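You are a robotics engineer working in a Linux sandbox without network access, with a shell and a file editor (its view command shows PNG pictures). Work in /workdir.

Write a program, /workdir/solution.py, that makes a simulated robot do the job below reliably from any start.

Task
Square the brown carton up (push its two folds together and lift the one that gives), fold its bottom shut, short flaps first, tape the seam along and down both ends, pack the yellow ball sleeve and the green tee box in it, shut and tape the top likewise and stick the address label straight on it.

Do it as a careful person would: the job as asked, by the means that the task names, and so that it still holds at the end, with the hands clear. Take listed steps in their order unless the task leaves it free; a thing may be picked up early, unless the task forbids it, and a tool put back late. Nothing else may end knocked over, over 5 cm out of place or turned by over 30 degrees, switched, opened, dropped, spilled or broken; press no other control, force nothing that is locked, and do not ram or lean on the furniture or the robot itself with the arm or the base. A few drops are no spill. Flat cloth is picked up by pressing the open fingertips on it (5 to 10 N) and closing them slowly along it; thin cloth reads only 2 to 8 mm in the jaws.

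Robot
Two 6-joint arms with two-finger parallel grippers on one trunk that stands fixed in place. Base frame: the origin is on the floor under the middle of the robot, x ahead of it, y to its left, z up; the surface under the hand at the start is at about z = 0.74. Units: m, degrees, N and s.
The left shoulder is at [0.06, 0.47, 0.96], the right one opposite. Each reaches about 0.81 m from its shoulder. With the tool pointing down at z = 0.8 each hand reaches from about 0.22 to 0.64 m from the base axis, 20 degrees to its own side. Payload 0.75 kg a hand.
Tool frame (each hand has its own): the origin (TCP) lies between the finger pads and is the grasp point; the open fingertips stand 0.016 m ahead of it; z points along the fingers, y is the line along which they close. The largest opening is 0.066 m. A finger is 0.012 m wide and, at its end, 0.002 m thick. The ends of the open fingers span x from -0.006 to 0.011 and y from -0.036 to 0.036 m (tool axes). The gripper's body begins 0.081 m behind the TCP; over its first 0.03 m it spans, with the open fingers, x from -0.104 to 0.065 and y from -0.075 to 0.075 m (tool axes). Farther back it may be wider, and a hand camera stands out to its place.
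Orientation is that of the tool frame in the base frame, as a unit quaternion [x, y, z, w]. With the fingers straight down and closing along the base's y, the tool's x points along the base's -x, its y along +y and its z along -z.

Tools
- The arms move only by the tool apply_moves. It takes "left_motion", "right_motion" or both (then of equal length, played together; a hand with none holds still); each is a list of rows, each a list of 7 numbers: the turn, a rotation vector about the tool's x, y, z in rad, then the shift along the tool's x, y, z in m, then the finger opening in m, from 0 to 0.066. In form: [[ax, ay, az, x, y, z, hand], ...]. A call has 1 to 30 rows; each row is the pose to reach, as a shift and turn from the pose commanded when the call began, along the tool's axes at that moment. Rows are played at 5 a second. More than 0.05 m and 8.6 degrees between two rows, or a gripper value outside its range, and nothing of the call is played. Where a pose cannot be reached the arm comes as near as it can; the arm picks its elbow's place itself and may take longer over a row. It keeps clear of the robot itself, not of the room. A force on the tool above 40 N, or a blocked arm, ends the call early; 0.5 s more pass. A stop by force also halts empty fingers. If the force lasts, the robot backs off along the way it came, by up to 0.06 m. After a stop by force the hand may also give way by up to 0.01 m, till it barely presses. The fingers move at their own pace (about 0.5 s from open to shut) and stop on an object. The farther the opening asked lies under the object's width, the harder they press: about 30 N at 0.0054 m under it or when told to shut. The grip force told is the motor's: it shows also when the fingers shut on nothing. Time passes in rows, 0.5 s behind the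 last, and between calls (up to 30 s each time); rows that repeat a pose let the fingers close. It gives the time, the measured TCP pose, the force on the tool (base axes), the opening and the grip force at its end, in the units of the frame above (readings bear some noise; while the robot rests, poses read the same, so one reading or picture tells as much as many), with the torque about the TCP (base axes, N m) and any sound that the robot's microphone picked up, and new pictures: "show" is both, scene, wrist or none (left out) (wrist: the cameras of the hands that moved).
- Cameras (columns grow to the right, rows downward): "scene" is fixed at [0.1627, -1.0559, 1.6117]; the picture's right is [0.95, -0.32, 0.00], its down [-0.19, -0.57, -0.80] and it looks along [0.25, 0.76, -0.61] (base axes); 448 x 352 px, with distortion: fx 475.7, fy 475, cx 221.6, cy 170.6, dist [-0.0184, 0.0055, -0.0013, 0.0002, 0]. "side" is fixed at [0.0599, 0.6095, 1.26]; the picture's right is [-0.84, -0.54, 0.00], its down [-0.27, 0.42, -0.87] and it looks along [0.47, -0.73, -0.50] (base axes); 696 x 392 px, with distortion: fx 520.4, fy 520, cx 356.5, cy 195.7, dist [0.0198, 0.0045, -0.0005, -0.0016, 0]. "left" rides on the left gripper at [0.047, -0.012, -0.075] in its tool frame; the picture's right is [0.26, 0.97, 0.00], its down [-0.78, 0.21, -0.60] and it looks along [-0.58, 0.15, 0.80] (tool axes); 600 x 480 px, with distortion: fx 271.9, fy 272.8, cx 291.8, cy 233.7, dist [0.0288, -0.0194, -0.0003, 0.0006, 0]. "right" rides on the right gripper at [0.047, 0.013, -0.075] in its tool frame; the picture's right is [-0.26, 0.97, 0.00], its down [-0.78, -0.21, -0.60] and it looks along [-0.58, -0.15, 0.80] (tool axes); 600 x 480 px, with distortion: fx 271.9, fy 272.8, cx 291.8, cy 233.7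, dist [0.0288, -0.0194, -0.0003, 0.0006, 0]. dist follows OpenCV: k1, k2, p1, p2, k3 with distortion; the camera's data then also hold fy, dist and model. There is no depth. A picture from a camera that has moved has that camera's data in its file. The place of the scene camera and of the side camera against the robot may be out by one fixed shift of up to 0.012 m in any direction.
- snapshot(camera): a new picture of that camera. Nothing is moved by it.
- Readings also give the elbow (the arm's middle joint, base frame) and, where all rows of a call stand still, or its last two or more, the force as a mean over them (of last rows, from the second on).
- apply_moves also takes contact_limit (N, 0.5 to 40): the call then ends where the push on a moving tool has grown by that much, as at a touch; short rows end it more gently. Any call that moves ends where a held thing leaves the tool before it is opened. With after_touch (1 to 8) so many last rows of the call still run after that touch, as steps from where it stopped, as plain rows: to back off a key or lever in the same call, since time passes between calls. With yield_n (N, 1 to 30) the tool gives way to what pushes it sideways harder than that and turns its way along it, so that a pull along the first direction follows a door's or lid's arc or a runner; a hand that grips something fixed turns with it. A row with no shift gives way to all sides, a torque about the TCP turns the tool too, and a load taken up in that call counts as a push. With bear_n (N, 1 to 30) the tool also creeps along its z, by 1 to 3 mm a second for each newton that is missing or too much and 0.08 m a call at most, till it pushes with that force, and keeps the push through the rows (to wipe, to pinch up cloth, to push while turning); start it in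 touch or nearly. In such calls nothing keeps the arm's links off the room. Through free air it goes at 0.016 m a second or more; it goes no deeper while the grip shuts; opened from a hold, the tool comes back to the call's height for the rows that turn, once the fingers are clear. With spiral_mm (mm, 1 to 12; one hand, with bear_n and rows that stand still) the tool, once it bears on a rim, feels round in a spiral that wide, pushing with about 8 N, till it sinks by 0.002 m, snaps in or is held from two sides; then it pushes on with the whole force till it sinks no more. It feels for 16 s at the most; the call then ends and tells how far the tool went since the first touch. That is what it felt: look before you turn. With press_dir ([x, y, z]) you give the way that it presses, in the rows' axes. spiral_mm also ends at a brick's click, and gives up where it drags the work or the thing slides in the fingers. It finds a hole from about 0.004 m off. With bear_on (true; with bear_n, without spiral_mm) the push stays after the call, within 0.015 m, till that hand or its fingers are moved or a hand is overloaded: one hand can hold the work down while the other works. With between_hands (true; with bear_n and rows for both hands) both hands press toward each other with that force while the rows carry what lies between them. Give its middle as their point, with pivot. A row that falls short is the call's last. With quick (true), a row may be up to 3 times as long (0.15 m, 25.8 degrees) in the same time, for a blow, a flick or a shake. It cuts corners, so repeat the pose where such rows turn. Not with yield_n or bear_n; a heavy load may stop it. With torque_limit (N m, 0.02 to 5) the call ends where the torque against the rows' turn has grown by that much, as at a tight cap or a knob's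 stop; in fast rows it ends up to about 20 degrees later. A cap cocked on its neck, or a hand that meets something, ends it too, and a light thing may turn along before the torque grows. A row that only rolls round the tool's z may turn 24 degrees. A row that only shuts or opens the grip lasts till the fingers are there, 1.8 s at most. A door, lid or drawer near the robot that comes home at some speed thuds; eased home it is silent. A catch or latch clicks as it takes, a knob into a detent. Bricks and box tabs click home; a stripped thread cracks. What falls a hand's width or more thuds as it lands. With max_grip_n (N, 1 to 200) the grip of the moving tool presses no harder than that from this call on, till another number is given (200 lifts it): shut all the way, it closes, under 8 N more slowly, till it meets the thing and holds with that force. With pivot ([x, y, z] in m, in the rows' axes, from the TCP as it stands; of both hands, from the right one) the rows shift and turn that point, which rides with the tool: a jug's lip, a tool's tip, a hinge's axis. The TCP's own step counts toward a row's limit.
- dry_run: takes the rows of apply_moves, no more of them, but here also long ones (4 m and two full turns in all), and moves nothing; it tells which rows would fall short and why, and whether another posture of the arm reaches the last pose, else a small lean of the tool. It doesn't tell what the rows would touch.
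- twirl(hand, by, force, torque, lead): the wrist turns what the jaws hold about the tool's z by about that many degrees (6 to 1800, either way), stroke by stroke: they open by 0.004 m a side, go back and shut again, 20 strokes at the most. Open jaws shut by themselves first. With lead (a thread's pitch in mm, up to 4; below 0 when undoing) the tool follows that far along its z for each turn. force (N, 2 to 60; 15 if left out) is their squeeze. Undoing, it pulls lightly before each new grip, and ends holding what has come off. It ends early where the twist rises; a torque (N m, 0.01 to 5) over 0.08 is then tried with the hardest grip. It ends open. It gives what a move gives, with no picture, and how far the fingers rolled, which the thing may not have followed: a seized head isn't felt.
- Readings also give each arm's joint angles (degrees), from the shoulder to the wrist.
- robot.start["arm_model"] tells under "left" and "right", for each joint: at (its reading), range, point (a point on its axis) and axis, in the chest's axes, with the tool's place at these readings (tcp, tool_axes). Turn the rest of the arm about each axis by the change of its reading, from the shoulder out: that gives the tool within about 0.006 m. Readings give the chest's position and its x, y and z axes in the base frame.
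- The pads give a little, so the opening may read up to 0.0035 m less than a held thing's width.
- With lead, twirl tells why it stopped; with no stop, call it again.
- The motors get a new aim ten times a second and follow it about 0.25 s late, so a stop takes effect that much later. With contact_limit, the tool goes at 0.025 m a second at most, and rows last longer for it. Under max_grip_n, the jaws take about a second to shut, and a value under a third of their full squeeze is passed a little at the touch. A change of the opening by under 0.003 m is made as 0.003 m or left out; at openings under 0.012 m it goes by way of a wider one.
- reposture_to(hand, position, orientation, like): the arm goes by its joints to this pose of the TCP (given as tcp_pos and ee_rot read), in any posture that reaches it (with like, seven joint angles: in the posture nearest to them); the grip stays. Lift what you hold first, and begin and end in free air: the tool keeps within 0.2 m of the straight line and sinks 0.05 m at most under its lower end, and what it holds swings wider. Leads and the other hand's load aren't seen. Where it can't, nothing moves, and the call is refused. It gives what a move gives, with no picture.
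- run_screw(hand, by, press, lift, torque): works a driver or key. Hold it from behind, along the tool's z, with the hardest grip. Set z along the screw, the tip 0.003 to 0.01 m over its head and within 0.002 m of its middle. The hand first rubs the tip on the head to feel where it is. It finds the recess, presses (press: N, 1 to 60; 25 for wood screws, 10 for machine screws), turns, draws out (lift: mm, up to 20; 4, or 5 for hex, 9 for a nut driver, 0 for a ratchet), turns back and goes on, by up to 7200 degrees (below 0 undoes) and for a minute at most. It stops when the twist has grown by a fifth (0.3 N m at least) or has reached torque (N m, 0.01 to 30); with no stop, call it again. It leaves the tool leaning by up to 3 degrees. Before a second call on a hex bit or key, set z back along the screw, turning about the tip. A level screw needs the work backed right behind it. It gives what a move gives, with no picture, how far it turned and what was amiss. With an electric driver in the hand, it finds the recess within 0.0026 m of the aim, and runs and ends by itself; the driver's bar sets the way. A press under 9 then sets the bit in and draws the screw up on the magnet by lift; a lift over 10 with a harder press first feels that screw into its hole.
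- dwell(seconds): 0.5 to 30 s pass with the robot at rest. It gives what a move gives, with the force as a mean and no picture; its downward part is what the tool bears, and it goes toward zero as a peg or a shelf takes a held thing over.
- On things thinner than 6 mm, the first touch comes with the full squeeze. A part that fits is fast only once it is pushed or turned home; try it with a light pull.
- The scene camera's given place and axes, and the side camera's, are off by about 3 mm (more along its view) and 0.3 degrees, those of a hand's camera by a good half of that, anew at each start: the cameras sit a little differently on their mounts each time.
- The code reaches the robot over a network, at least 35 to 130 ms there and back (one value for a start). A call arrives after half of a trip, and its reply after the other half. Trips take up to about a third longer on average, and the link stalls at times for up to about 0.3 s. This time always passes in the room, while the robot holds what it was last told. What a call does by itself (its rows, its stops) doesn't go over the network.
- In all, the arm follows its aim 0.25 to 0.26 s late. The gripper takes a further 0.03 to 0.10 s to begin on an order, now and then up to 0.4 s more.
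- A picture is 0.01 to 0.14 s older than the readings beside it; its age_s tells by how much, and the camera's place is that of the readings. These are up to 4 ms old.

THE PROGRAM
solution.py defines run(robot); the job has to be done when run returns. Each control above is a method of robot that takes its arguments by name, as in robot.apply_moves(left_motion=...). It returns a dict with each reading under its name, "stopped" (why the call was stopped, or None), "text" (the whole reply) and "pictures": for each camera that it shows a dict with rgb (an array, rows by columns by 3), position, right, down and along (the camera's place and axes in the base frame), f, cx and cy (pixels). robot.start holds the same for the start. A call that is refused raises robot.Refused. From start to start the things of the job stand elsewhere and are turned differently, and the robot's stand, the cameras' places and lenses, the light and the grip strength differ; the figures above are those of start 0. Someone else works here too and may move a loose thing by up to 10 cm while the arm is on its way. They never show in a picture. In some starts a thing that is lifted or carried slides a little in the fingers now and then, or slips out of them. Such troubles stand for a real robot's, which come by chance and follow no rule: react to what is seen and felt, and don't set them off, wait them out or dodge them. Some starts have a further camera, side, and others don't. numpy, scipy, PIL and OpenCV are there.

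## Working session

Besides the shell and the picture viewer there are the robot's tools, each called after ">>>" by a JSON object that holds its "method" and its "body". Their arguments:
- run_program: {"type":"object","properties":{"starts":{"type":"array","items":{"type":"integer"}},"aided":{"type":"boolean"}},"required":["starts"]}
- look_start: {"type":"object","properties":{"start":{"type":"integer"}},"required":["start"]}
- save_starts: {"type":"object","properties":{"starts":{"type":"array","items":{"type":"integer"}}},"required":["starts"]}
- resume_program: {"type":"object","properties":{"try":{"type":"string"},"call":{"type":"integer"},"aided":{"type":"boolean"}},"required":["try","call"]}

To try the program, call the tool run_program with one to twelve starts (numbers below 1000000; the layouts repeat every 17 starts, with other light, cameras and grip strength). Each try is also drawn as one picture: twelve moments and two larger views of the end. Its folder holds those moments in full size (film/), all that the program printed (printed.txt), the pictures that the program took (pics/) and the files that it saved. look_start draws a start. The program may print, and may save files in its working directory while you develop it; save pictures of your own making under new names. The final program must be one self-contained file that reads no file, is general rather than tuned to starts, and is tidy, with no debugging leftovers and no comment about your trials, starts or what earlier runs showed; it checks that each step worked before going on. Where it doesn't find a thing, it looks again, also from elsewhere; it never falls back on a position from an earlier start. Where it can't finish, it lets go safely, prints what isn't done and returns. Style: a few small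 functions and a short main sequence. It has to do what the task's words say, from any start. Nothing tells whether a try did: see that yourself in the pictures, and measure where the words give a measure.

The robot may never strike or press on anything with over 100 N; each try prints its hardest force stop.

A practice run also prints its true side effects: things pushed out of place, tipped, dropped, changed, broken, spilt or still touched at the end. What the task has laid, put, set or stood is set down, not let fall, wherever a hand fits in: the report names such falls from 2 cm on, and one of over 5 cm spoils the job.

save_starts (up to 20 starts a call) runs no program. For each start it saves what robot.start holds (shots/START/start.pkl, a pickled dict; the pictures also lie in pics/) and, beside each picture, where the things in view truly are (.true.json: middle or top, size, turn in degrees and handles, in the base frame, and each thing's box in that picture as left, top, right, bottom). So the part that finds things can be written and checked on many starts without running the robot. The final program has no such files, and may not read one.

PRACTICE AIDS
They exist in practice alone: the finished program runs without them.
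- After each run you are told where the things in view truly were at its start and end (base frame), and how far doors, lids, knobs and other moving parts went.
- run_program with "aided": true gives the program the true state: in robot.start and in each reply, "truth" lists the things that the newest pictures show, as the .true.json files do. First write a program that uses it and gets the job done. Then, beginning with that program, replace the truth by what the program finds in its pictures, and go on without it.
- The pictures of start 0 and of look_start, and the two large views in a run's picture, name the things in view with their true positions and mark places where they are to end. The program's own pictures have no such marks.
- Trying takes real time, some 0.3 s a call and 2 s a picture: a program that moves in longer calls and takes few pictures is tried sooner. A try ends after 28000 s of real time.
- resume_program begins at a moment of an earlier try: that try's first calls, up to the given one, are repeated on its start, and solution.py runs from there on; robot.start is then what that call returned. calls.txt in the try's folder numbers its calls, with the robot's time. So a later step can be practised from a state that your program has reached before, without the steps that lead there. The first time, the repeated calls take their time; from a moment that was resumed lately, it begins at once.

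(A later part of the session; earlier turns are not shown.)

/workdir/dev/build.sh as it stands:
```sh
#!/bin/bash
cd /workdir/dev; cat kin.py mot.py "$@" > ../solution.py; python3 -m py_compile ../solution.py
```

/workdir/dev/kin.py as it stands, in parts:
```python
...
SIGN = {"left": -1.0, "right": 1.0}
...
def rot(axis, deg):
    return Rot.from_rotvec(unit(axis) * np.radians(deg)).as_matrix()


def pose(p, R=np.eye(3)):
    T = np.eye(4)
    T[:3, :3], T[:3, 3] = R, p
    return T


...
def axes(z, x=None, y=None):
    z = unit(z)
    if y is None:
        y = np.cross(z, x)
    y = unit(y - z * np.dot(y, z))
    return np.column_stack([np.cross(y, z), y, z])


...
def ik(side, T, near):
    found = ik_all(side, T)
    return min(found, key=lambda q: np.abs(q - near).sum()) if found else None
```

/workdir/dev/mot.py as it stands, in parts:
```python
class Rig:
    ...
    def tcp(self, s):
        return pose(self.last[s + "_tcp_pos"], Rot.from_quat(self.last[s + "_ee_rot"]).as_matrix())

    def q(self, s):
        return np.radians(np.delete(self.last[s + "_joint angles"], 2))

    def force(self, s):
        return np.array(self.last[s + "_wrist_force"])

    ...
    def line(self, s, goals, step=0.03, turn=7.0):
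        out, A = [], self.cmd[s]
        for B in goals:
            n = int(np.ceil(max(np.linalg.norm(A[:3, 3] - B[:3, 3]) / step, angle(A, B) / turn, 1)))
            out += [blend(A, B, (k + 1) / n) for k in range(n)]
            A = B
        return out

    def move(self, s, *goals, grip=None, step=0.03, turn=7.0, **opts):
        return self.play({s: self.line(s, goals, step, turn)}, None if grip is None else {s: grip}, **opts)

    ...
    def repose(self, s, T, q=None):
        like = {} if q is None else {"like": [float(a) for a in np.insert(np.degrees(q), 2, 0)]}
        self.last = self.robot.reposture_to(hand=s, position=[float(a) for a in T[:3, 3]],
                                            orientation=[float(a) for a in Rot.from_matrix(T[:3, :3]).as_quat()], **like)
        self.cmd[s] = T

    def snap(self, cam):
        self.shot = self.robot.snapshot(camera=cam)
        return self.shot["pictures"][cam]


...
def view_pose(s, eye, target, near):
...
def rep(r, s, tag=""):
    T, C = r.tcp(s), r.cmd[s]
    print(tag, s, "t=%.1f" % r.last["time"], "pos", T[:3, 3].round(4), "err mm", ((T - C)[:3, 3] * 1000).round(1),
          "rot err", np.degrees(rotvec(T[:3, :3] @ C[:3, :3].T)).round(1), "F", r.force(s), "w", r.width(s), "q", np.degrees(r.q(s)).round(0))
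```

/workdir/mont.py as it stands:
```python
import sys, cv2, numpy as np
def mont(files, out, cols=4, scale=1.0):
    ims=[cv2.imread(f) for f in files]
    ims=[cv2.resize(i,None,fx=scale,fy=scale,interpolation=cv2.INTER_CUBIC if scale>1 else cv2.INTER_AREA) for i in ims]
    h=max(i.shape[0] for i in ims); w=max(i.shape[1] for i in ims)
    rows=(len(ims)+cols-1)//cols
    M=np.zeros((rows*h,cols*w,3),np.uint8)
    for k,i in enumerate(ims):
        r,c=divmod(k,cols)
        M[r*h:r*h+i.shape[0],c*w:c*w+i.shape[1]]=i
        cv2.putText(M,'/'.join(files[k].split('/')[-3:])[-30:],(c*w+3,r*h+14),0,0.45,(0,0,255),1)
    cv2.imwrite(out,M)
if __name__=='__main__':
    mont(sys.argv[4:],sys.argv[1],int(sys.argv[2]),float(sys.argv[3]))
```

View /workdir/v/a.png

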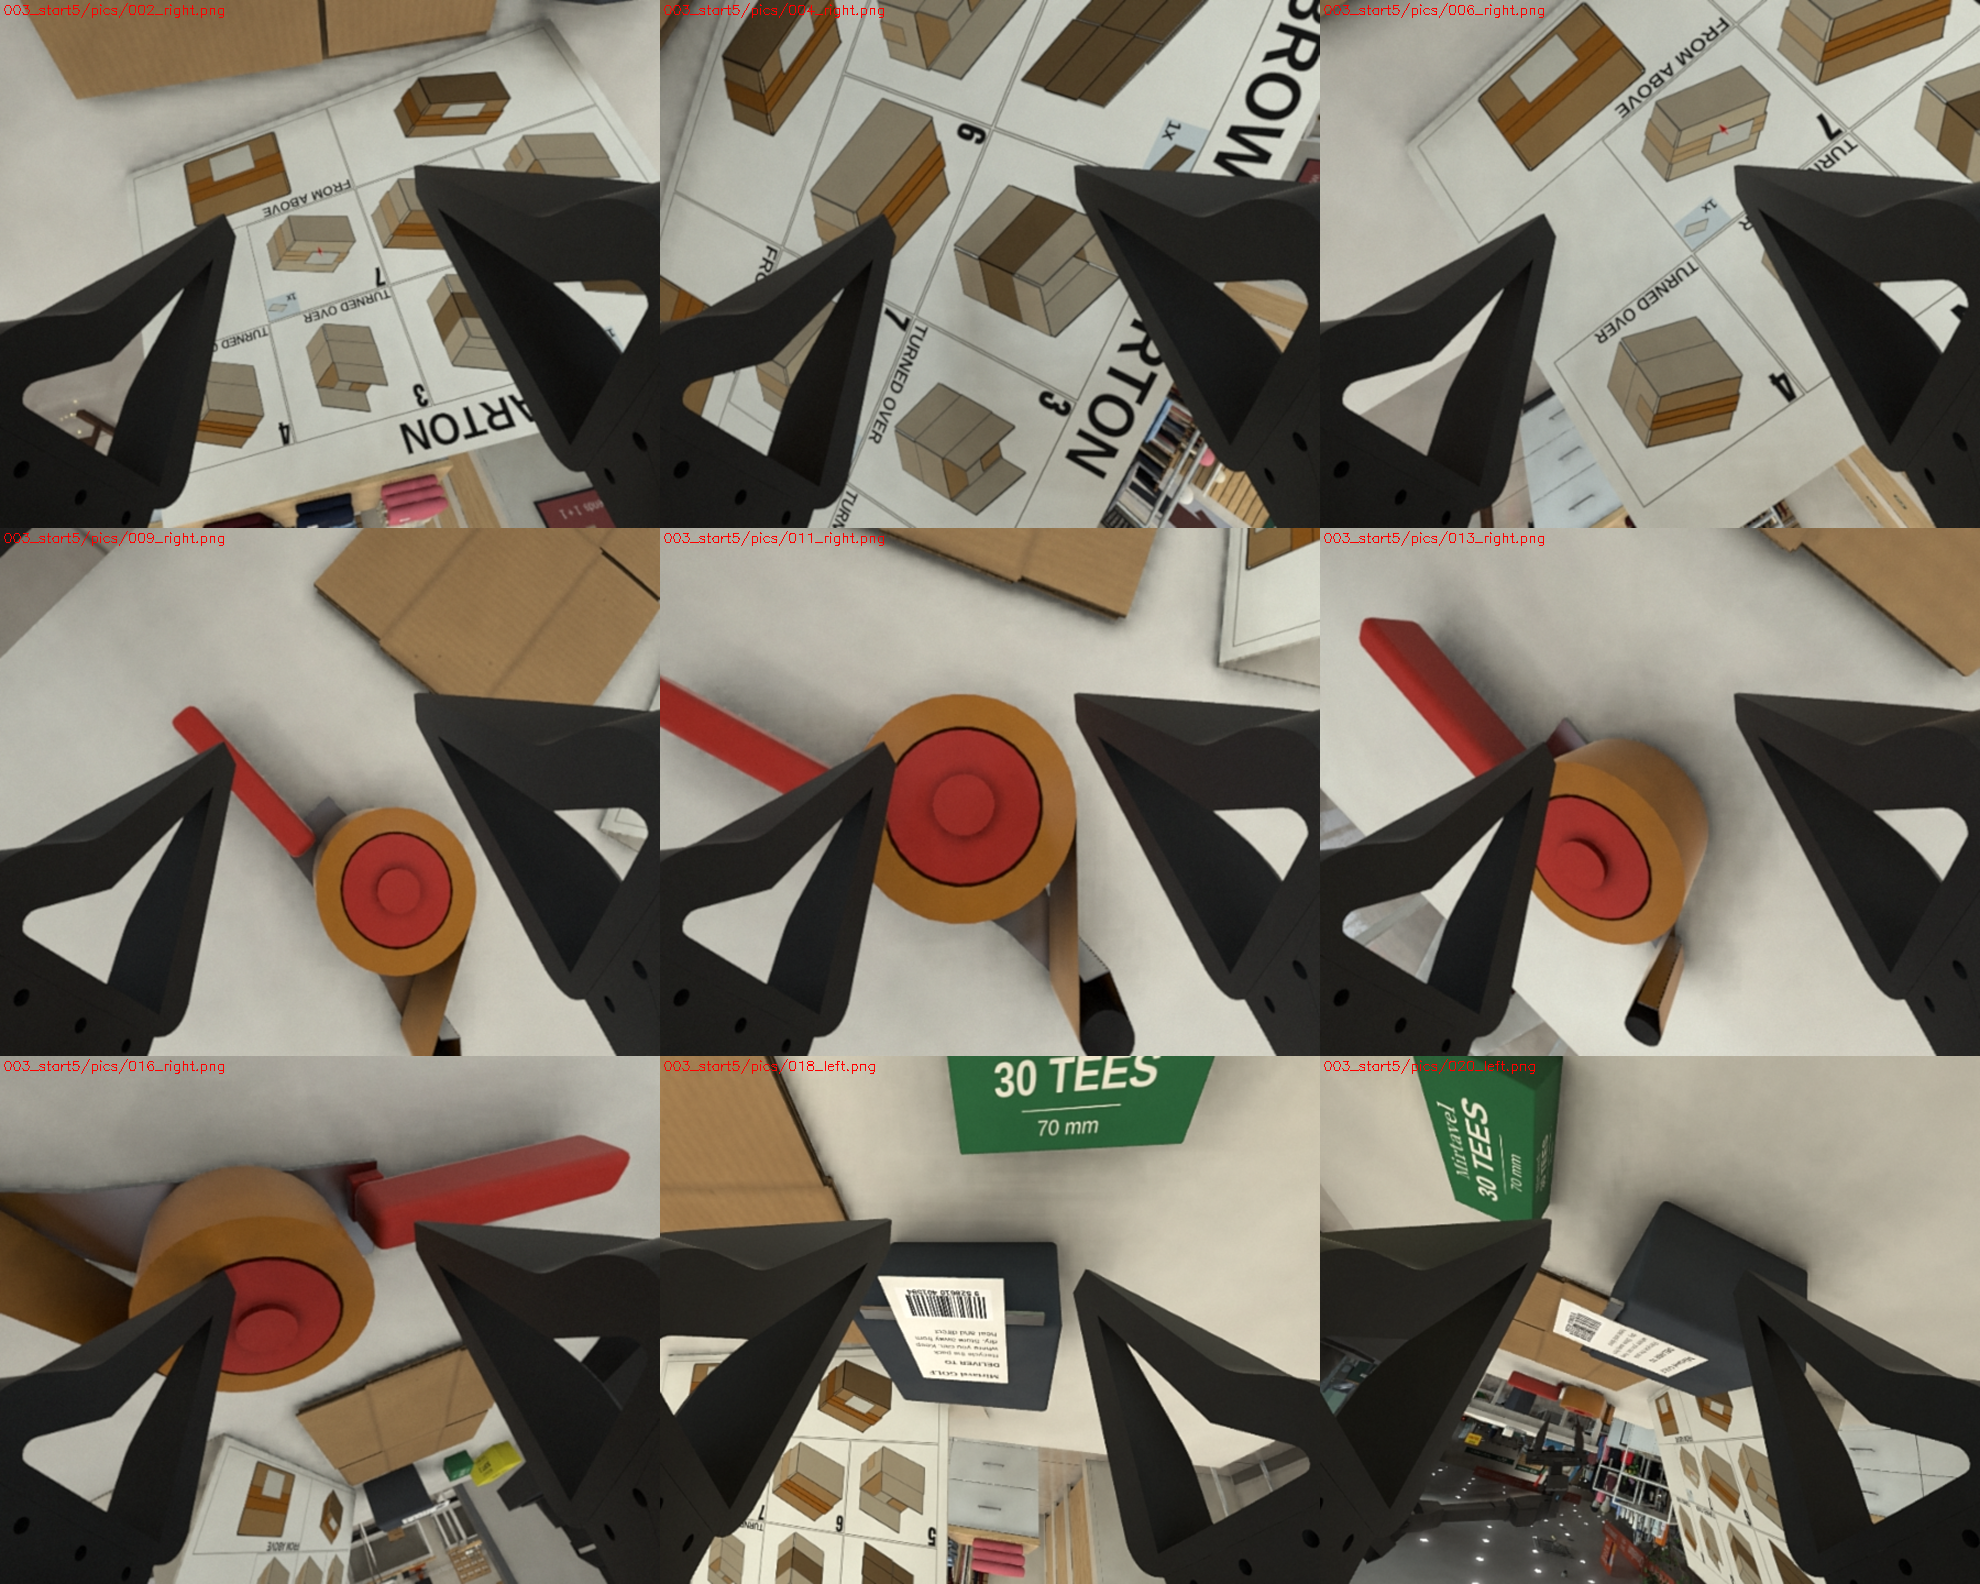

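```bash
cd /workdir/dev; cat > e1.py <<'E'

def run(robot):
    np.set_printoptions(suppress=True, linewidth=200)
    r = Rig(robot)
    def view(s, eye, tgt):
        v = view_pose(s, eye, tgt, r.q(s))
        if not v:
            print("no view", eye); return
        try:
            r.repose(s, *v)
        except robot.Refused as e:
            print("refused", e); return
        r.snap(s)
    H=np.array([0.565,-0.51,0.77])
    view("right", H+[-0.1,-0.02,0.25], H+[-0.05,-0.02,0])
    view("right", H+[0,0,0.19], H+[0.02,0,0])
    view("right", H+[0.0,0.02,0.16], H+[0.04,0,0])
    view("right", H+[-0.06,0.10,0.14], H)
    view("right", H+[0.03,0.13,0.14], H)
    view("right", H+[0.03,-0.13,0.14], H)
E
./build.sh e1.py; cd ..; python3 - <<'E'
import cv2
a=cv2.imread('runs/003_start5/pics/006_right.png'); b=cv2.imread('runs/003_start5/pics/002_right.png')
import numpy as np
a=cv2.rotate(a,cv2.ROTATE_180);b=cv2.rotate(b,cv2.ROTATE_180)
cv2.imwrite('v/b.png',cv2.resize(np.hstack([a[:,150:550],b[:,80:480]]),None,fx=2.2,fy=2.2,interpolation=cv2.INTER_CUBIC))
E
```

```text
(no output)
```

>>> {"method": "run_program", "body": {"starts": [1]}}

```text
start 1: the program ran to its end; ended at 9 s after 12 calls; force stops 0; side effects: none; picture: runs/004_start1/film.png
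truly, at the start (base frame, m): brown carton middle [0.398, -0.217, 0.742], turned -58.0 degrees; yellow ball sleeve middle [0.407, 0.009, 0.763], turned 156.0 degrees; brown carton inside top [0.36, -0.241, 0.818], turned -58.0 degrees; green tee box middle [0.398, 0.155, 0.755], turned 121.0 degrees; address label middle [0.556, 0.024, 0.815], turned -75.0 degrees; brown carton back bottom flap middle [0.403, -0.391, 0.751], turned to 0.0 degrees (shut 90.0, open 0.0); brown carton front bottom flap middle [0.323, -0.265, 0.742], turned to 0.0 degrees (shut 90.0, open 0.0); brown carton left bottom flap middle [0.31, -0.237, 0.748], turned to 0.0 degrees (shut 90.0, open 0.0); brown carton back wall middle [0.478, -0.344, 0.751], turned to 178.0 degrees (shut 90.0, open 0.0); brown carton right bottom flap middle [0.422, -0.415, 0.744], turned to -0.0 degrees (shut 90.0, open 0.0); brown carton left wall middle [0.382, -0.192, 0.748], turned to 2.0 degrees (shut 90.0, open 0.0); brown carton back top flap middle [0.553, -0.296, 0.751], turned to 0.0 degrees (shut 90.0, open 0.0); brown carton front top flap middle [0.473, -0.17, 0.742], turned to 0.0 degrees (shut 90.0, open 0.0); brown carton left top flap middle [0.453, -0.146, 0.748], turned to 0.0 degrees (shut 90.0, open 0.0); label feeder middle [0.59, 0.033, 0.777], turned -75.0 degrees; red tape gun middle [0.435, -0.581, 0.769], turned 14.0 degrees
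truly, at the end (base frame, m): brown carton middle [0.398, -0.217, 0.742], turned -58.0 degrees; yellow ball sleeve middle [0.407, 0.009, 0.763], turned 156.0 degrees; brown carton inside top [0.36, -0.241, 0.818], turned -58.0 degrees; green tee box middle [0.398, 0.155, 0.755], turned 121.0 degrees; address label middle [0.556, 0.024, 0.815], turned -75.0 degrees; red tape gun middle [0.436, -0.583, 0.769], turned 11.0 degrees; brown carton right wall middle [0.494, -0.37, 0.744], turned to 2.0 degrees (shut 90.0, open 0.0); brown carton right bottom flap middle [0.422, -0.415, 0.744], turned to -0.0 degrees (shut 90.0, open 0.0); brown carton back wall middle [0.478, -0.344, 0.751], turned to 178.0 degrees (shut 90.0, open 0.0); brown carton back bottom flap middle [0.403, -0.391, 0.751], turned to 0.0 degrees (shut 90.0, open 0.0); brown carton back top flap middle [0.553, -0.296, 0.751], turned to 0.0 degrees (shut 90.0, open 0.0); brown carton left top flap middle [0.453, -0.146, 0.748], turned to 0.0 degrees (shut 90.0, open 0.0); label feeder middle [0.59, 0.033, 0.777], turned -75.0 degrees; brown carton left wall middle [0.382, -0.192, 0.748], turned to 2.0 degrees (shut 90.0, open 0.0); brown carton front top flap middle [0.473, -0.17, 0.742], turned to 0.0 degrees (shut 90.0, open 0.0); brown carton left bottom flap middle [0.31, -0.237, 0.748], turned to 0.0 degrees (shut 90.0, open 0.0)
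truly, parts that move: brown carton back bottom flap turns from 90 (shut) to 0 (open) degrees: 0 at the start, 0 to 0 on the way, 0 at the end; brown carton front bottom flap turns from 90 (shut) to 0 (open) degrees: 0 at the start, 0 to 0 on the way, 0 at the end; brown carton left bottom flap turns from 90 (shut) to 0 (open) degrees: 0 at the start, 0 to 0 on the way, 0 at the end; brown carton back wall turns from 90 (shut) to 0 (open) degrees: 178 at the start, 178 to 178 on the way, 178 at the end; brown carton right bottom flap turns from 90 (shut) to 0 (open) degrees: -0 at the start, -0 to -0 on the way, -0 at the end; brown carton left wall turns from 90 (shut) to 0 (open) degrees: 2 at the start, 2 to 2 on the way, 2 at the end; brown carton back top flap turns from 90 (shut) to 0 (open) degrees: 0 at the start, 0 to 0 on the way, 0 at the end; brown carton front top flap turns from 90 (shut) to 0 (open) degrees: 0 at the start, 0 to 0 on the way, 0 at the end
```

View /workdir/v/b.png

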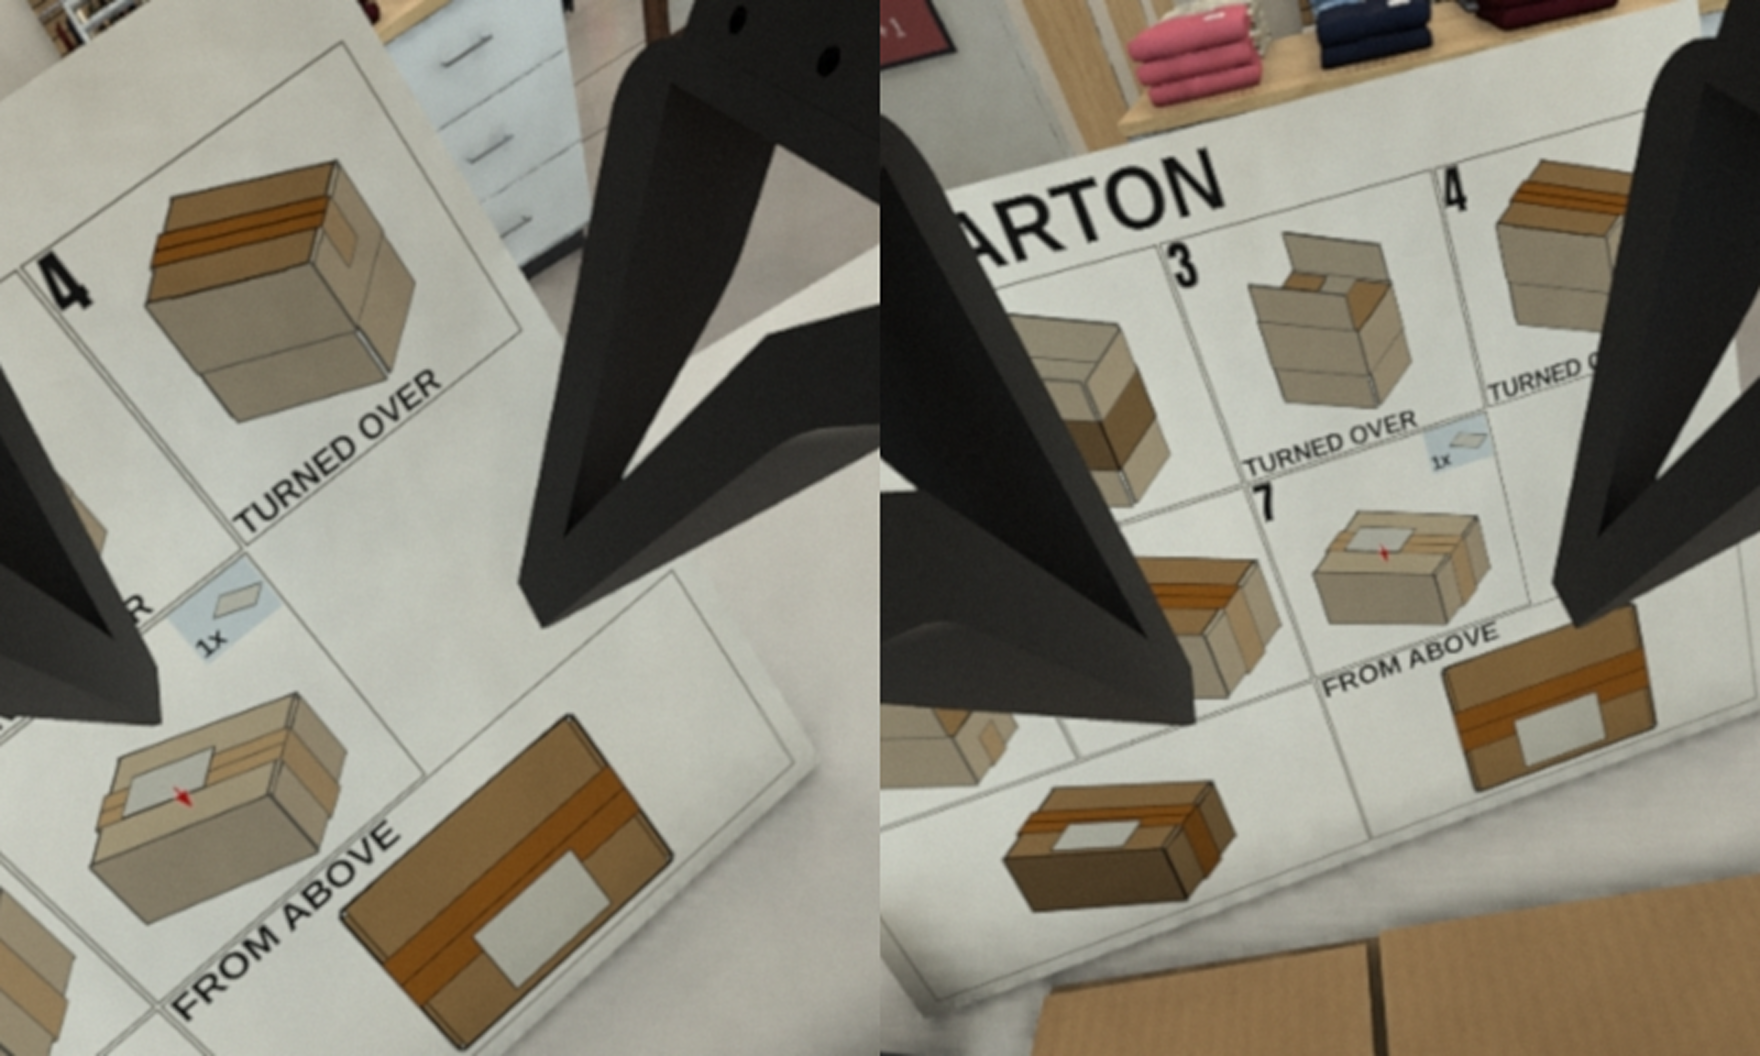

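```bash
cd /workdir; python3 mont.py v/a.png 3 1.1 $(ls runs/004_start1/pics/*.png | grep -v /000_)
```

```text
(no output)
```

View /workdir/v/a.png

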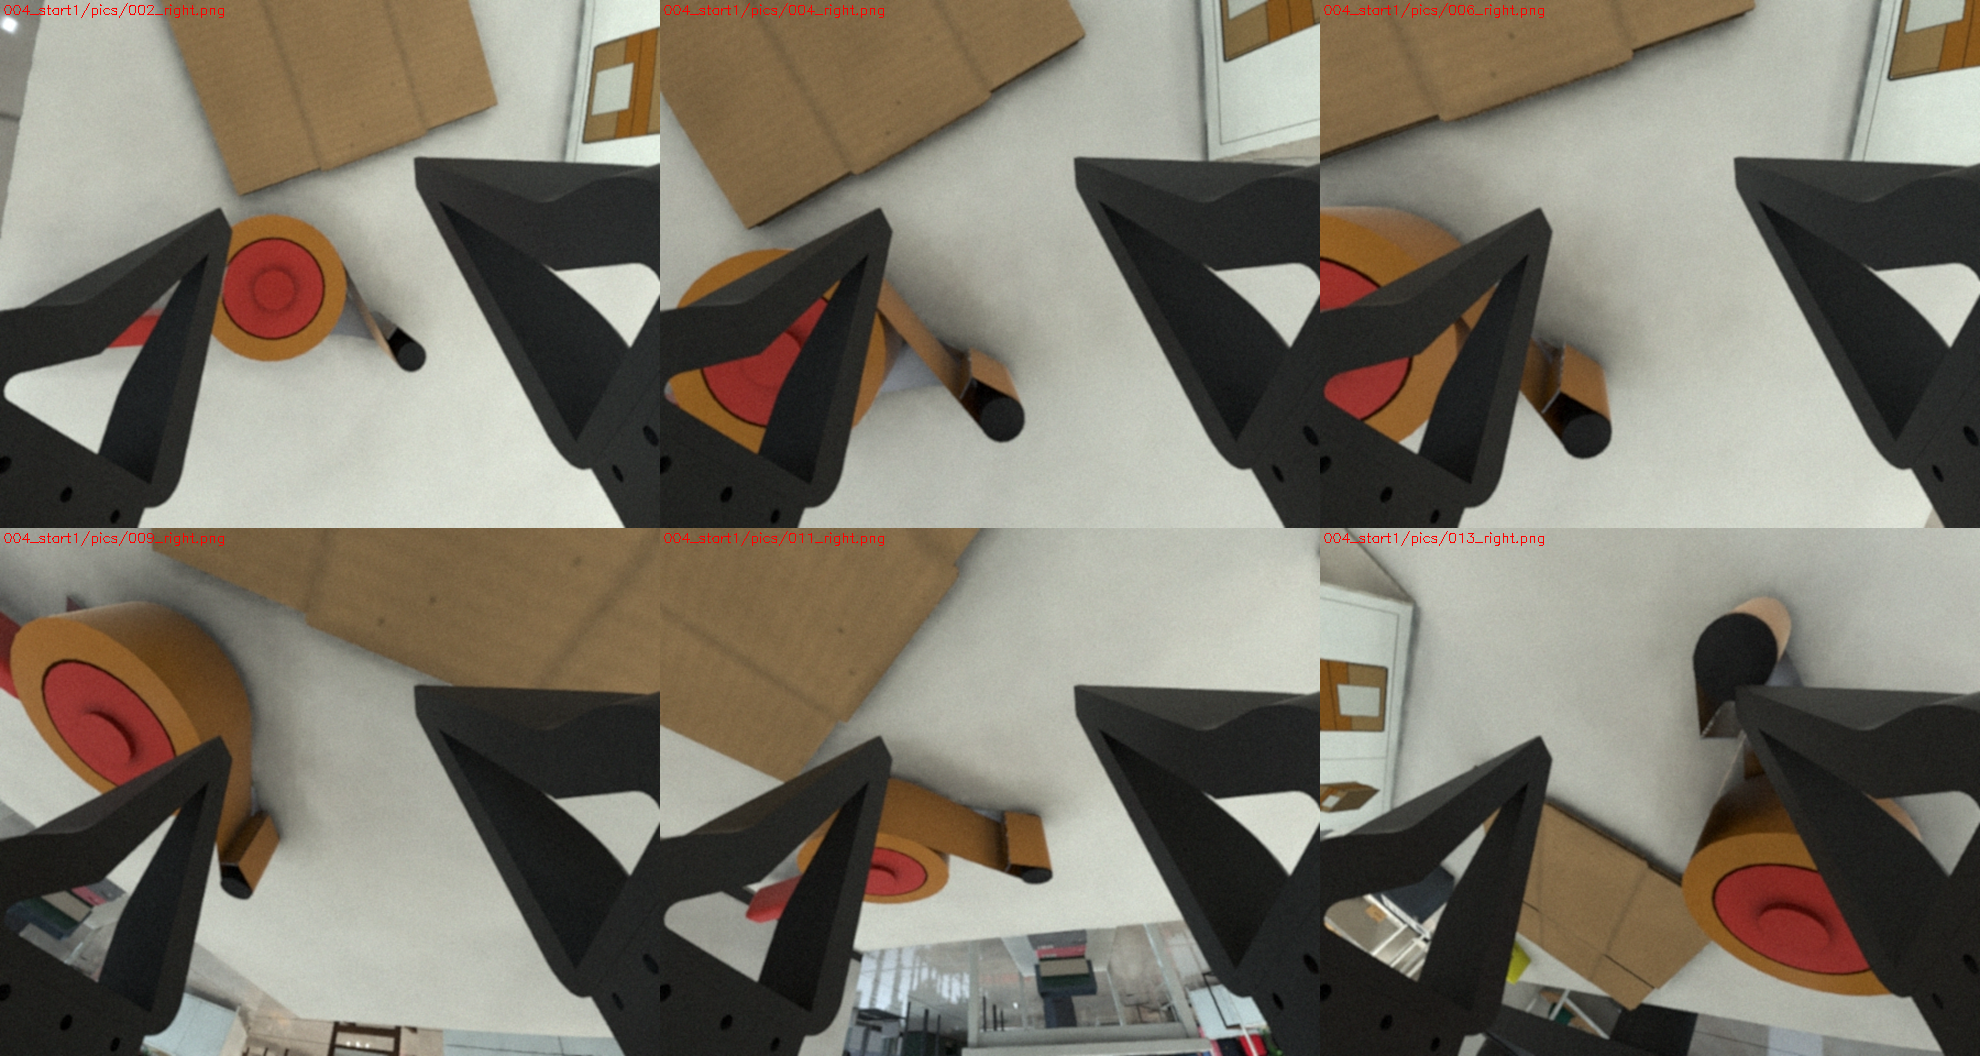

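```bash
cd /workdir; cat > dev/viz.py <<'E'
import json, numpy as np, cv2
def load(path):
    p=json.load(open(path.replace('.png','.json')))
    for k in('position','right','down','along','dist'): p[k]=np.array(p[k],float)
    p['rgb']=cv2.imread(path)[:,:,::-1].copy()
    return p
def proj(p,P):
    d=np.asarray(P,float)-p['position']
    z=d@p['along'];z=np.where(z>1e-3,z,1e-3);x=d@p['right']/z;y=d@p['down']/z
    r2=np.minimum(x*x+y*y,2.5);k1,k2,p1,p2,k3=p['dist'];g=1+k1*r2+k2*r2*r2
    return np.stack([(x*g+2*p1*x*y+p2*(r2+2*x*x))*p['f']+p['cx'],(y*g+p1*(r2+2*y*y)+2*p2*x*y)*p['fy']+p['cy']],-1)
def rect(p,c,yaw,z,w,h,res=0.0005,grid=0.02):
    u,v=np.meshgrid(np.arange(-w/2,w/2,res),-np.arange(-h/2,h/2,res))
    cs,sn=np.cos(np.radians(yaw)),np.sin(np.radians(yaw))
    P=np.stack([c[0]+cs*u-sn*v,c[1]+sn*u+cs*v,np.full_like(u,z)],-1)
    m=proj(p,P).astype(np.float32)
    im=cv2.remap(p['rgb'][:,:,::-1],m[...,0],m[...,1],cv2.INTER_CUBIC)
    if grid:
        for a in np.arange(-1,1,grid):
            x=int(round((a+w/2)/res));y=int(round((h/2-a)/res))
            if 0<=x<im.shape[1]: im[::3,x]=(255,128,0);cv2.putText(im,'%d'%round(a*1000),(x,10),0,0.35,(255,0,0))
            if 0<=y<im.shape[0]: im[y,::3]=(255,128,0);cv2.putText(im,'%d'%round(a*1000),(0,y),0,0.35,(255,0,0))
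    return im
E
cd dev; python3 - <<'E'
from viz import *
a=rect(load('../runs/003_start5/pics/009_right.png'),[.518,-.584],-7,.792,.4,.2)
b=rect(load('../runs/004_start1/pics/002_right.png'),[.435,-.581],14,.792,.4,.2)
c=rect(load('../runs/004_start1/pics/004_right.png'),[.435,-.581],14,.792,.4,.2)
d=rect(load('../runs/003_start5/pics/011_right.png'),[.518,-.584],-7,.792,.4,.2)
e=cv2.resize(cv2.imread('../runs/004_start1/pics/006_right.png')[270:430,140:300],(800,800),interpolation=cv2.INTER_CUBIC)
f=cv2.resize(cv2.imread('../runs/004_start1/pics/013_right.png')[50:210,300:460],(800,800),interpolation=cv2.INTER_CUBIC)
g=lambda i:(255*(i/255.)**0.6).astype(np.uint8)
cv2.imwrite('../v/a.png',np.vstack([np.hstack([a,b]),np.hstack([d,c]),np.hstack([g(e),g(f)])[100:]]))
E
```

```text
(no output)
```

View /workdir/v/a.png

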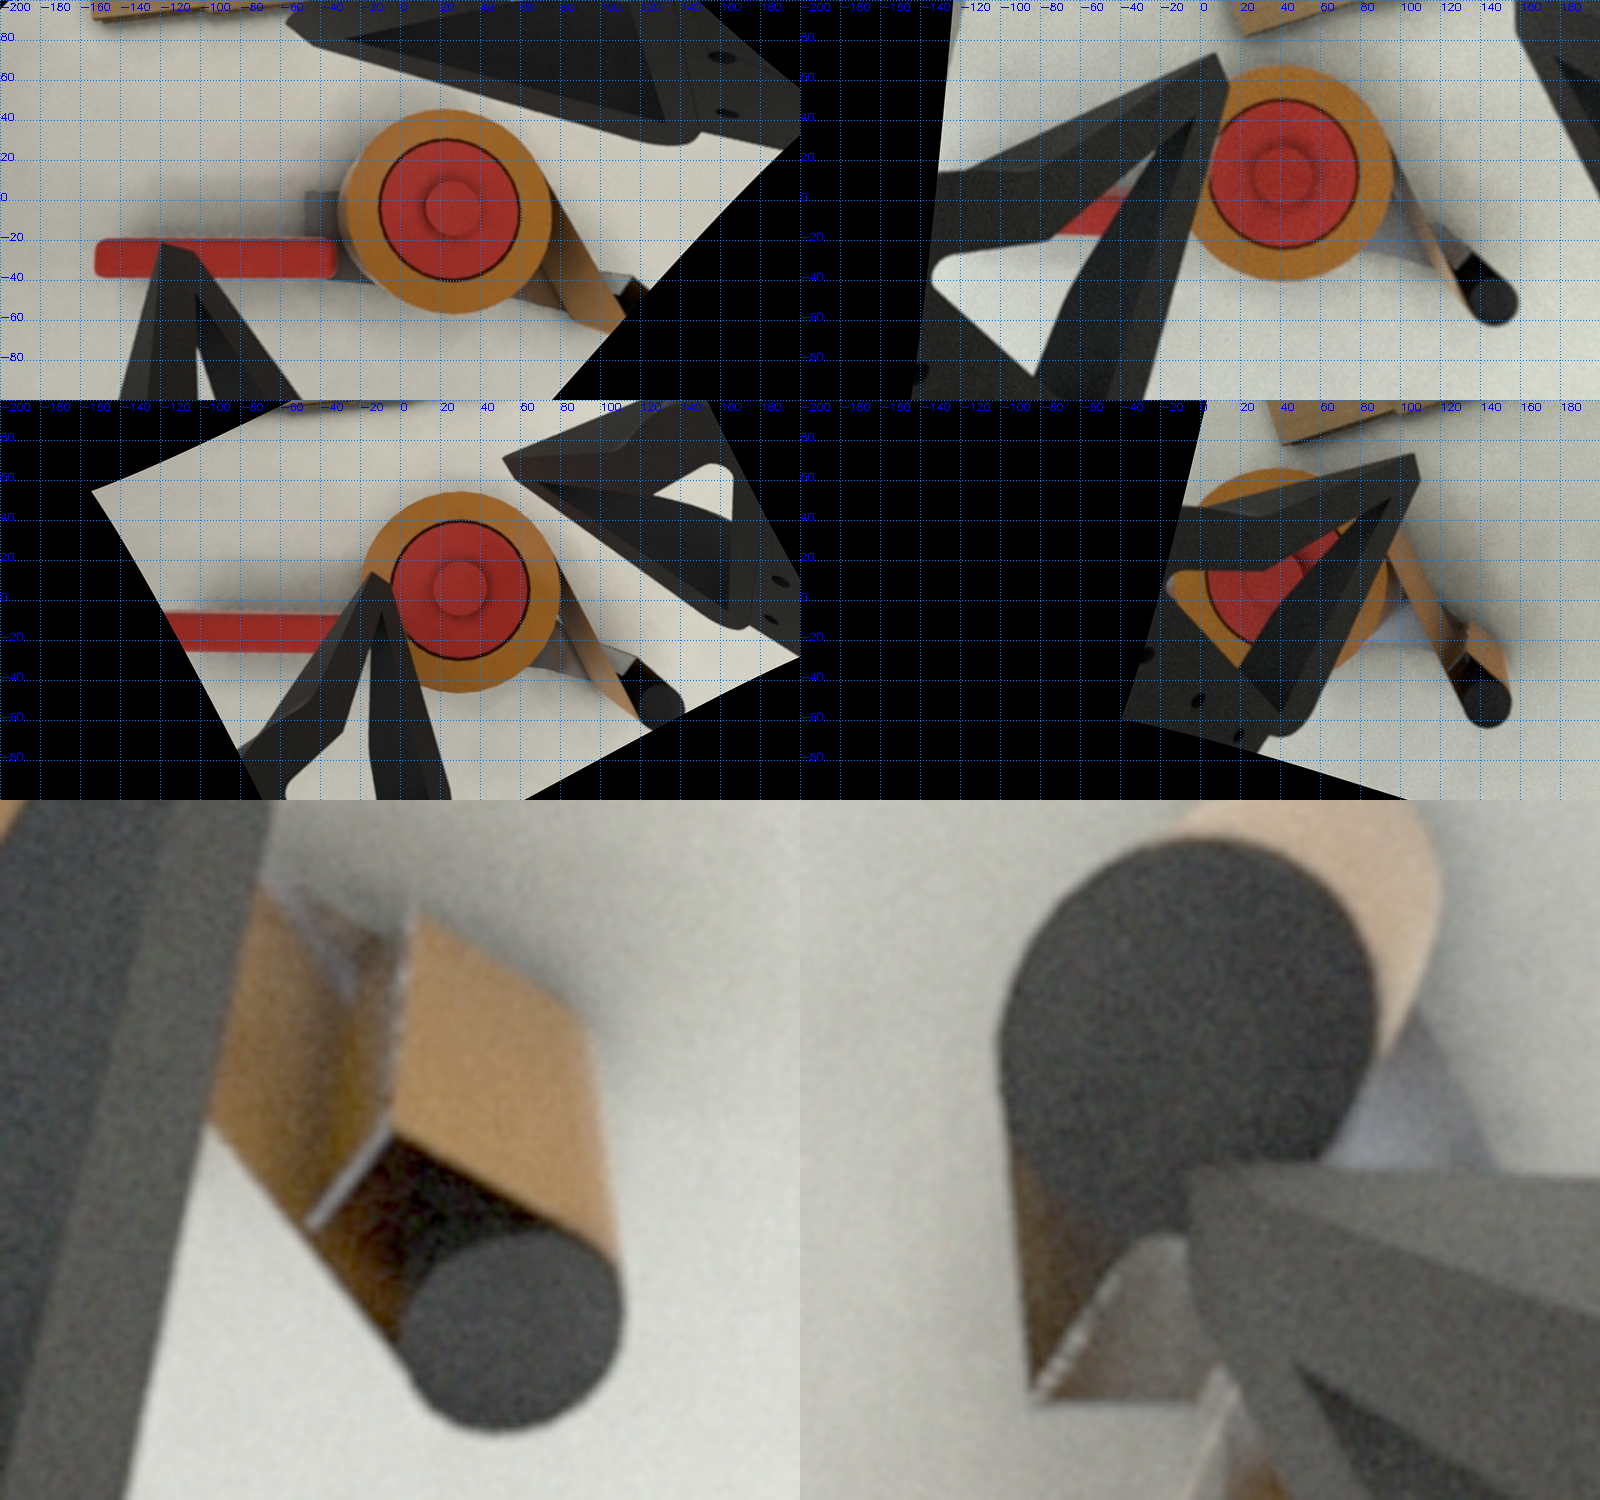

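```bash
cd /workdir/dev; cat > e2.py <<'E'

def run(robot):
    import pickle
    np.set_printoptions(suppress=True, linewidth=200)
    r = Rig(robot)
    rng = np.random.default_rng(1)
    log = []
    D = axes(-Z, y=Y)
    r.repose("left", pose([0.3, 0.4, 1.0], D)); r.repose("right", pose([0.3, -0.4, 1.0], D))
    for s in ("right", "left"):
        n = 0
        while n < 70:
            C = r.cmd[s]
            if n % 3 == 0:
                p = [rng.uniform(.25, .5), -SIGN[s] * rng.uniform(-0.1, .55), rng.uniform(.9, 1.08)]
                R = rot(rng.normal(size=3) * [1, 1, .01], rng.uniform(0, 70)) @ rot(Z, rng.uniform(-90, 90)) @ D
                T = pose(p, R)
            else:
                T = pose(C[:3, 3] + rng.normal(size=3) * rng.choice([.004, .015]), rot(rng.normal(size=3), rng.choice([0, 3])) @ C[:3, :3])
            q = r.q(s); ok = True
            qs = []
            for P in r.line(s, [T]):
                q2 = ik(s, P, q)
                if q2 is None or np.abs(q2 - q).max() > .35 or q2[2] < .45 or abs(q2[4]) < .25 or P[2, 3] < .89 or P[0,3]>.53: ok = False; break
                q = q2; qs.append(q)
            if not ok:
                continue
            r.move(s, T); n += 1
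            log.append((s, qs, r.q(s), r.tcp(s), T, r.force(s), r.last[s + "_ft_torque"]))
        r.repose(s, pose([0.3, -SIGN[s] * 0.4, 1.0], D))
    print(r.last["text"])
    pickle.dump(log, open("track.pkl", "wb"))
    s = "right"
    r.move(s, pose([0.33, -0.45, 0.83], D), grip=0); rep(r, s)
    print(r.last["text"]); print({k: v for k, v in r.last.items() if k not in ("text", "truth")})
    t = robot.apply_moves(right_motion=[[0, 0, 0, 0, 0, 0.01 * k, 0] for k in range(1, 12)], contact_limit=4); r.last = t
    print(t["text"]); print([k for k in t]); rep(r, s, "touch")
    r.last = robot.apply_moves(right_motion=[[0] * 7] * 3); rep(r, s, "still")
    r.last = robot.apply_moves(right_motion=[[0, 0, 0, 0, 0, -0.04, 0]] * 3); rep(r, s, "up .04")
    r.last = robot.apply_moves(right_motion=[[0, 0, 0, 0, 0, 0.03, 0]] * 3); rep(r, s, "down .03")
    for k in range(5):
        r.last = robot.apply_moves(right_motion=[[0, 0, 0, 0, 0, 0.006, 0]] * 3); rep(r, s, "down .006")
        print(r.last["stopped"])
    for k in range(4):
        r.last = robot.apply_moves(right_motion=[[0, 0, 0, 0, 0.008, 0, 0]] * 3); rep(r, s, "side .008")
    r.last = robot.apply_moves(right_motion=[[0, 0, 0, 0, 0, -0.05, 0], [0, 0, 0, 0, 0, -0.1, 0]]); rep(r, s, "up .1")
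    print(robot.dry_run(right_motion=[[0, 0, 0, -0.1, 0, 0, 0], [0, 0, 0, -0.5, 0, 0, 0]]))
E
./build.sh e2.py
```

```text
(no output)
```

>>> {"method": "run_program", "body": {"starts": [5], "aided": true}}

```text
start 5: the program ran to its end; ended at 268 s after 160 calls; force stops 2, the hardest at 48 N; side effects: none; picture: runs/005_start5/film.png
truly, at the start (base frame, m): brown carton middle [0.482, -0.173, 0.742], turned -90.0 degrees; yellow ball sleeve middle [0.285, 0.143, 0.763], turned -111.0 degrees; brown carton inside top [0.437, -0.173, 0.818], turned -90.0 degrees; green tee box middle [0.378, 0.068, 0.755], turned 93.0 degrees; address label middle [0.489, 0.018, 0.815], turned -87.0 degrees; label feeder middle [0.524, 0.019, 0.777], turned -87.0 degrees; brown carton left bottom flap middle [0.397, -0.143, 0.748], turned to 0.0 degrees (shut 90.0, open 0.0); brown carton front bottom flap middle [0.393, -0.174, 0.742], turned to 0.0 degrees (shut 90.0, open 0.0); brown carton back bottom flap middle [0.394, -0.324, 0.751], turned to 0.0 degrees (shut 90.0, open 0.0); brown carton right bottom flap middle [0.398, -0.354, 0.744], turned to -0.0 degrees (shut 90.0, open 0.0); brown carton left wall middle [0.482, -0.143, 0.748], turned to 2.0 degrees (shut 90.0, open 0.0); brown carton back wall middle [0.483, -0.323, 0.751], turned to 178.0 degrees (shut 90.0, open 0.0); brown carton right wall middle [0.483, -0.353, 0.744], turned to 2.0 degrees (shut 90.0, open 0.0); brown carton left top flap middle [0.567, -0.142, 0.748], turned to 0.0 degrees (shut 90.0, open 0.0); brown carton front top flap middle [0.571, -0.172, 0.742], turned to 0.0 degrees (shut 90.0, open 0.0); brown carton back top flap middle [0.572, -0.322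, 0.751], turned to 0.0 degrees (shut 90.0, open 0.0)
truly, at the end (base frame, m): brown carton middle [0.482, -0.173, 0.742], turned -90.0 degrees; yellow ball sleeve middle [0.285, 0.143, 0.763], turned -111.0 degrees; brown carton inside top [0.437, -0.173, 0.818], turned -90.0 degrees; green tee box middle [0.378, 0.068, 0.755], turned 93.0 degrees; address label middle [0.489, 0.018, 0.815], turned -87.0 degrees; brown carton right bottom flap middle [0.398, -0.354, 0.744], turned to -0.0 degrees (shut 90.0, open 0.0); brown carton back bottom flap middle [0.394, -0.324, 0.751], turned to 0.0 degrees (shut 90.0, open 0.0); brown carton right wall middle [0.483, -0.353, 0.744], turned to 2.0 degrees (shut 90.0, open 0.0); brown carton back wall middle [0.483, -0.323, 0.751], turned to 178.0 degrees (shut 90.0, open 0.0); red tape gun middle [0.518, -0.584, 0.769], turned -7.0 degrees; brown carton right top flap middle [0.568, -0.352, 0.744], turned to -0.0 degrees (shut 90.0, open 0.0); brown carton back top flap middle [0.572, -0.322, 0.751], turned to 0.0 degrees (shut 90.0, open 0.0); brown carton front bottom flap middle [0.393, -0.174, 0.742], turned to 0.0 degrees (shut 90.0, open 0.0); brown carton left bottom flap middle [0.397, -0.143, 0.748], turned to 0.0 degrees (shut 90.0, open 0.0); brown carton left wall middle [0.482, -0.143, 0.748], turned to 2.0 degrees (shut 90.0, open 0.0); brown carton front top flap middle [0.571, -0.172, 0.742], turned to 0.0 degrees (shut 90.0, open 0.0)
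truly, parts that move: brown carton left bottom flap turns from 90 (shut) to 0 (open) degrees: 0 at the start, 0 to 0 on the way, 0 at the end; brown carton front bottom flap turns from 90 (shut) to 0 (open) degrees: 0 at the start, 0 to 0 on the way, 0 at the end; brown carton back bottom flap turns from 90 (shut) to 0 (open) degrees: 0 at the start, 0 to 0 on the way, 0 at the end; brown carton right bottom flap turns from 90 (shut) to 0 (open) degrees: -0 at the start, -0 to -0 on the way, -0 at the end; brown carton left wall turns from 90 (shut) to 0 (open) degrees: 2 at the start, 2 to 2 on the way, 2 at the end; brown carton back wall turns from 90 (shut) to 0 (open) degrees: 178 at the start, 178 to 178 on the way, 178 at the end; brown carton right wall turns from 90 (shut) to 0 (open) degrees: 2 at the start, 2 to 2 on the way, 2 at the end; brown carton left top flap turns from 90 (shut) to 0 (open) degrees: 0 at the start, 0 to 0 on the way, 0 at the end
dress label', 'centre': [0.489, 0.018, 0.815], 'size': [0.06, 0.095, 0.0], 'yaw': -87.0, 'tilt': 0, 'foot_top_z': [0.814, 0.816]}, {'name': 'brown carton right bottom flap', 'centre': [0.398, -0.354, 0.744], 'handles': [[0.369, -0.33, 0.744]], 'moves': 'turns', 'axis': [-0.01, 1.0, -0.03], 'pivot': [0.437, -0.353, 0.744], 'now': -0.0, 'shut_open': [90.0, 0.0]}, {'name': 'brown carton back bottom flap', 'centre': [0.394, -0.324, 0.751], 'handles': [[0.365, -0.358, 0.751]], 'moves': 'turns', 'axis': [0.01, -1.0, 0.0], 'pivot': [0.433, -0.323, 0.751], 'now': 0.0, 'shut_open': [90.0, 0.0]}, {'name': 'brown carton right wall', 'centre': [0.483, -0.353, 0.744], 'moves': 'turns', 'axis': [-1.0, -0.01, 0.0], 'pivot': [0.483, -0.278, 0.743], 'now': 2.0, 'shut_open': [90.0, 0.0]}, {'name': 'brown carton back wall', 'centre':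 [0.483, -0.323, 0.751], 'moves': 'turns', 'axis': [-1.0, -0.01, 0.0], 'pivot': [0.484, -0.428, 0.749], 'now': 178.0, 'shut_open': [90.0, 0.0]}, {'name': 'red tape gun', 'centre': [0.518, -0.584, 0.769], 'size': [0.307, 0.125, 0.058], 'yaw': -7.0, 'tilt': 0, 'foot_top_z': [0.74, 0.798], 'handles': [[0.423, -0.59, 0.769]]}, {'name': 'brown carton right top flap', 'centre': [0.568, -0.352, 0.744], 'handles': [[0.598, -0.352, 0.744]], 'moves': 'turns', 'axis': [0.01, -1.0, 0.03], 'pivot': [0.53, -0.353, 0.744], 'now': -0.0, 'shut_open': [90.0, 0.0]}, {'name': 'brown carton back top flap', 'centre': [0.572, -0.322, 0.751], 'handles': [[0.602, -0.322, 0.751]], 'moves': 'turns', 'axis': [-0.01, 1.0, 0.0], 'pivot': [0.534, -0.322, 0.751], 'now': 0.0, 'shut_open': [90.0, 0.0]}, {'name': 'brown carton front bottom flap', 'centre': [0.393, -0.174, 0.742], 'handles': [[0.363, -0.14, 0.742]], 'moves': 'turns', 'axis': [-0.01, 1.0, 0.0], 'pivot': [0.431, -0.173, 0.742], 'now': 0.0, 'shut_open': [90.0, 0.0]}, {'name': 'brown carton left bottom flap', 'centre': [0.397, -0.143, 0.748], 'handles': [[0.367, -0.168, 0.749]], 'moves': 'turns', 'axis': [0.01, -1.0, 0.03], 'pivot': [0.435, -0.143, 0.748], 'now': 0.0, 'shut_open': [90.0, 0.0]}, {'name': 'brown carton left wall', 'centre': [0.482, -0.143, 0.748], 'moves': 'turns', 'axis': [-1.0, -0.01, 0.0], 'pivot': [0.482, -0.218, 0.749], 'now': 2.0, 'shut_open': [90.0, 0.0]}, {'name': 'brown carton front top flap', 'centre': [0.571, -0.172, 0.742], 'handles': [[0.601, -0.172, 0.742]], 'moves': 'turns', 'axis': [0.01, -1.0, 0.0], 'pivot': [0.533, -0.173, 0.742], 'now': 0.0, 'shut_open': [90.0, 0.0]}], 'pictures': {}}
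```

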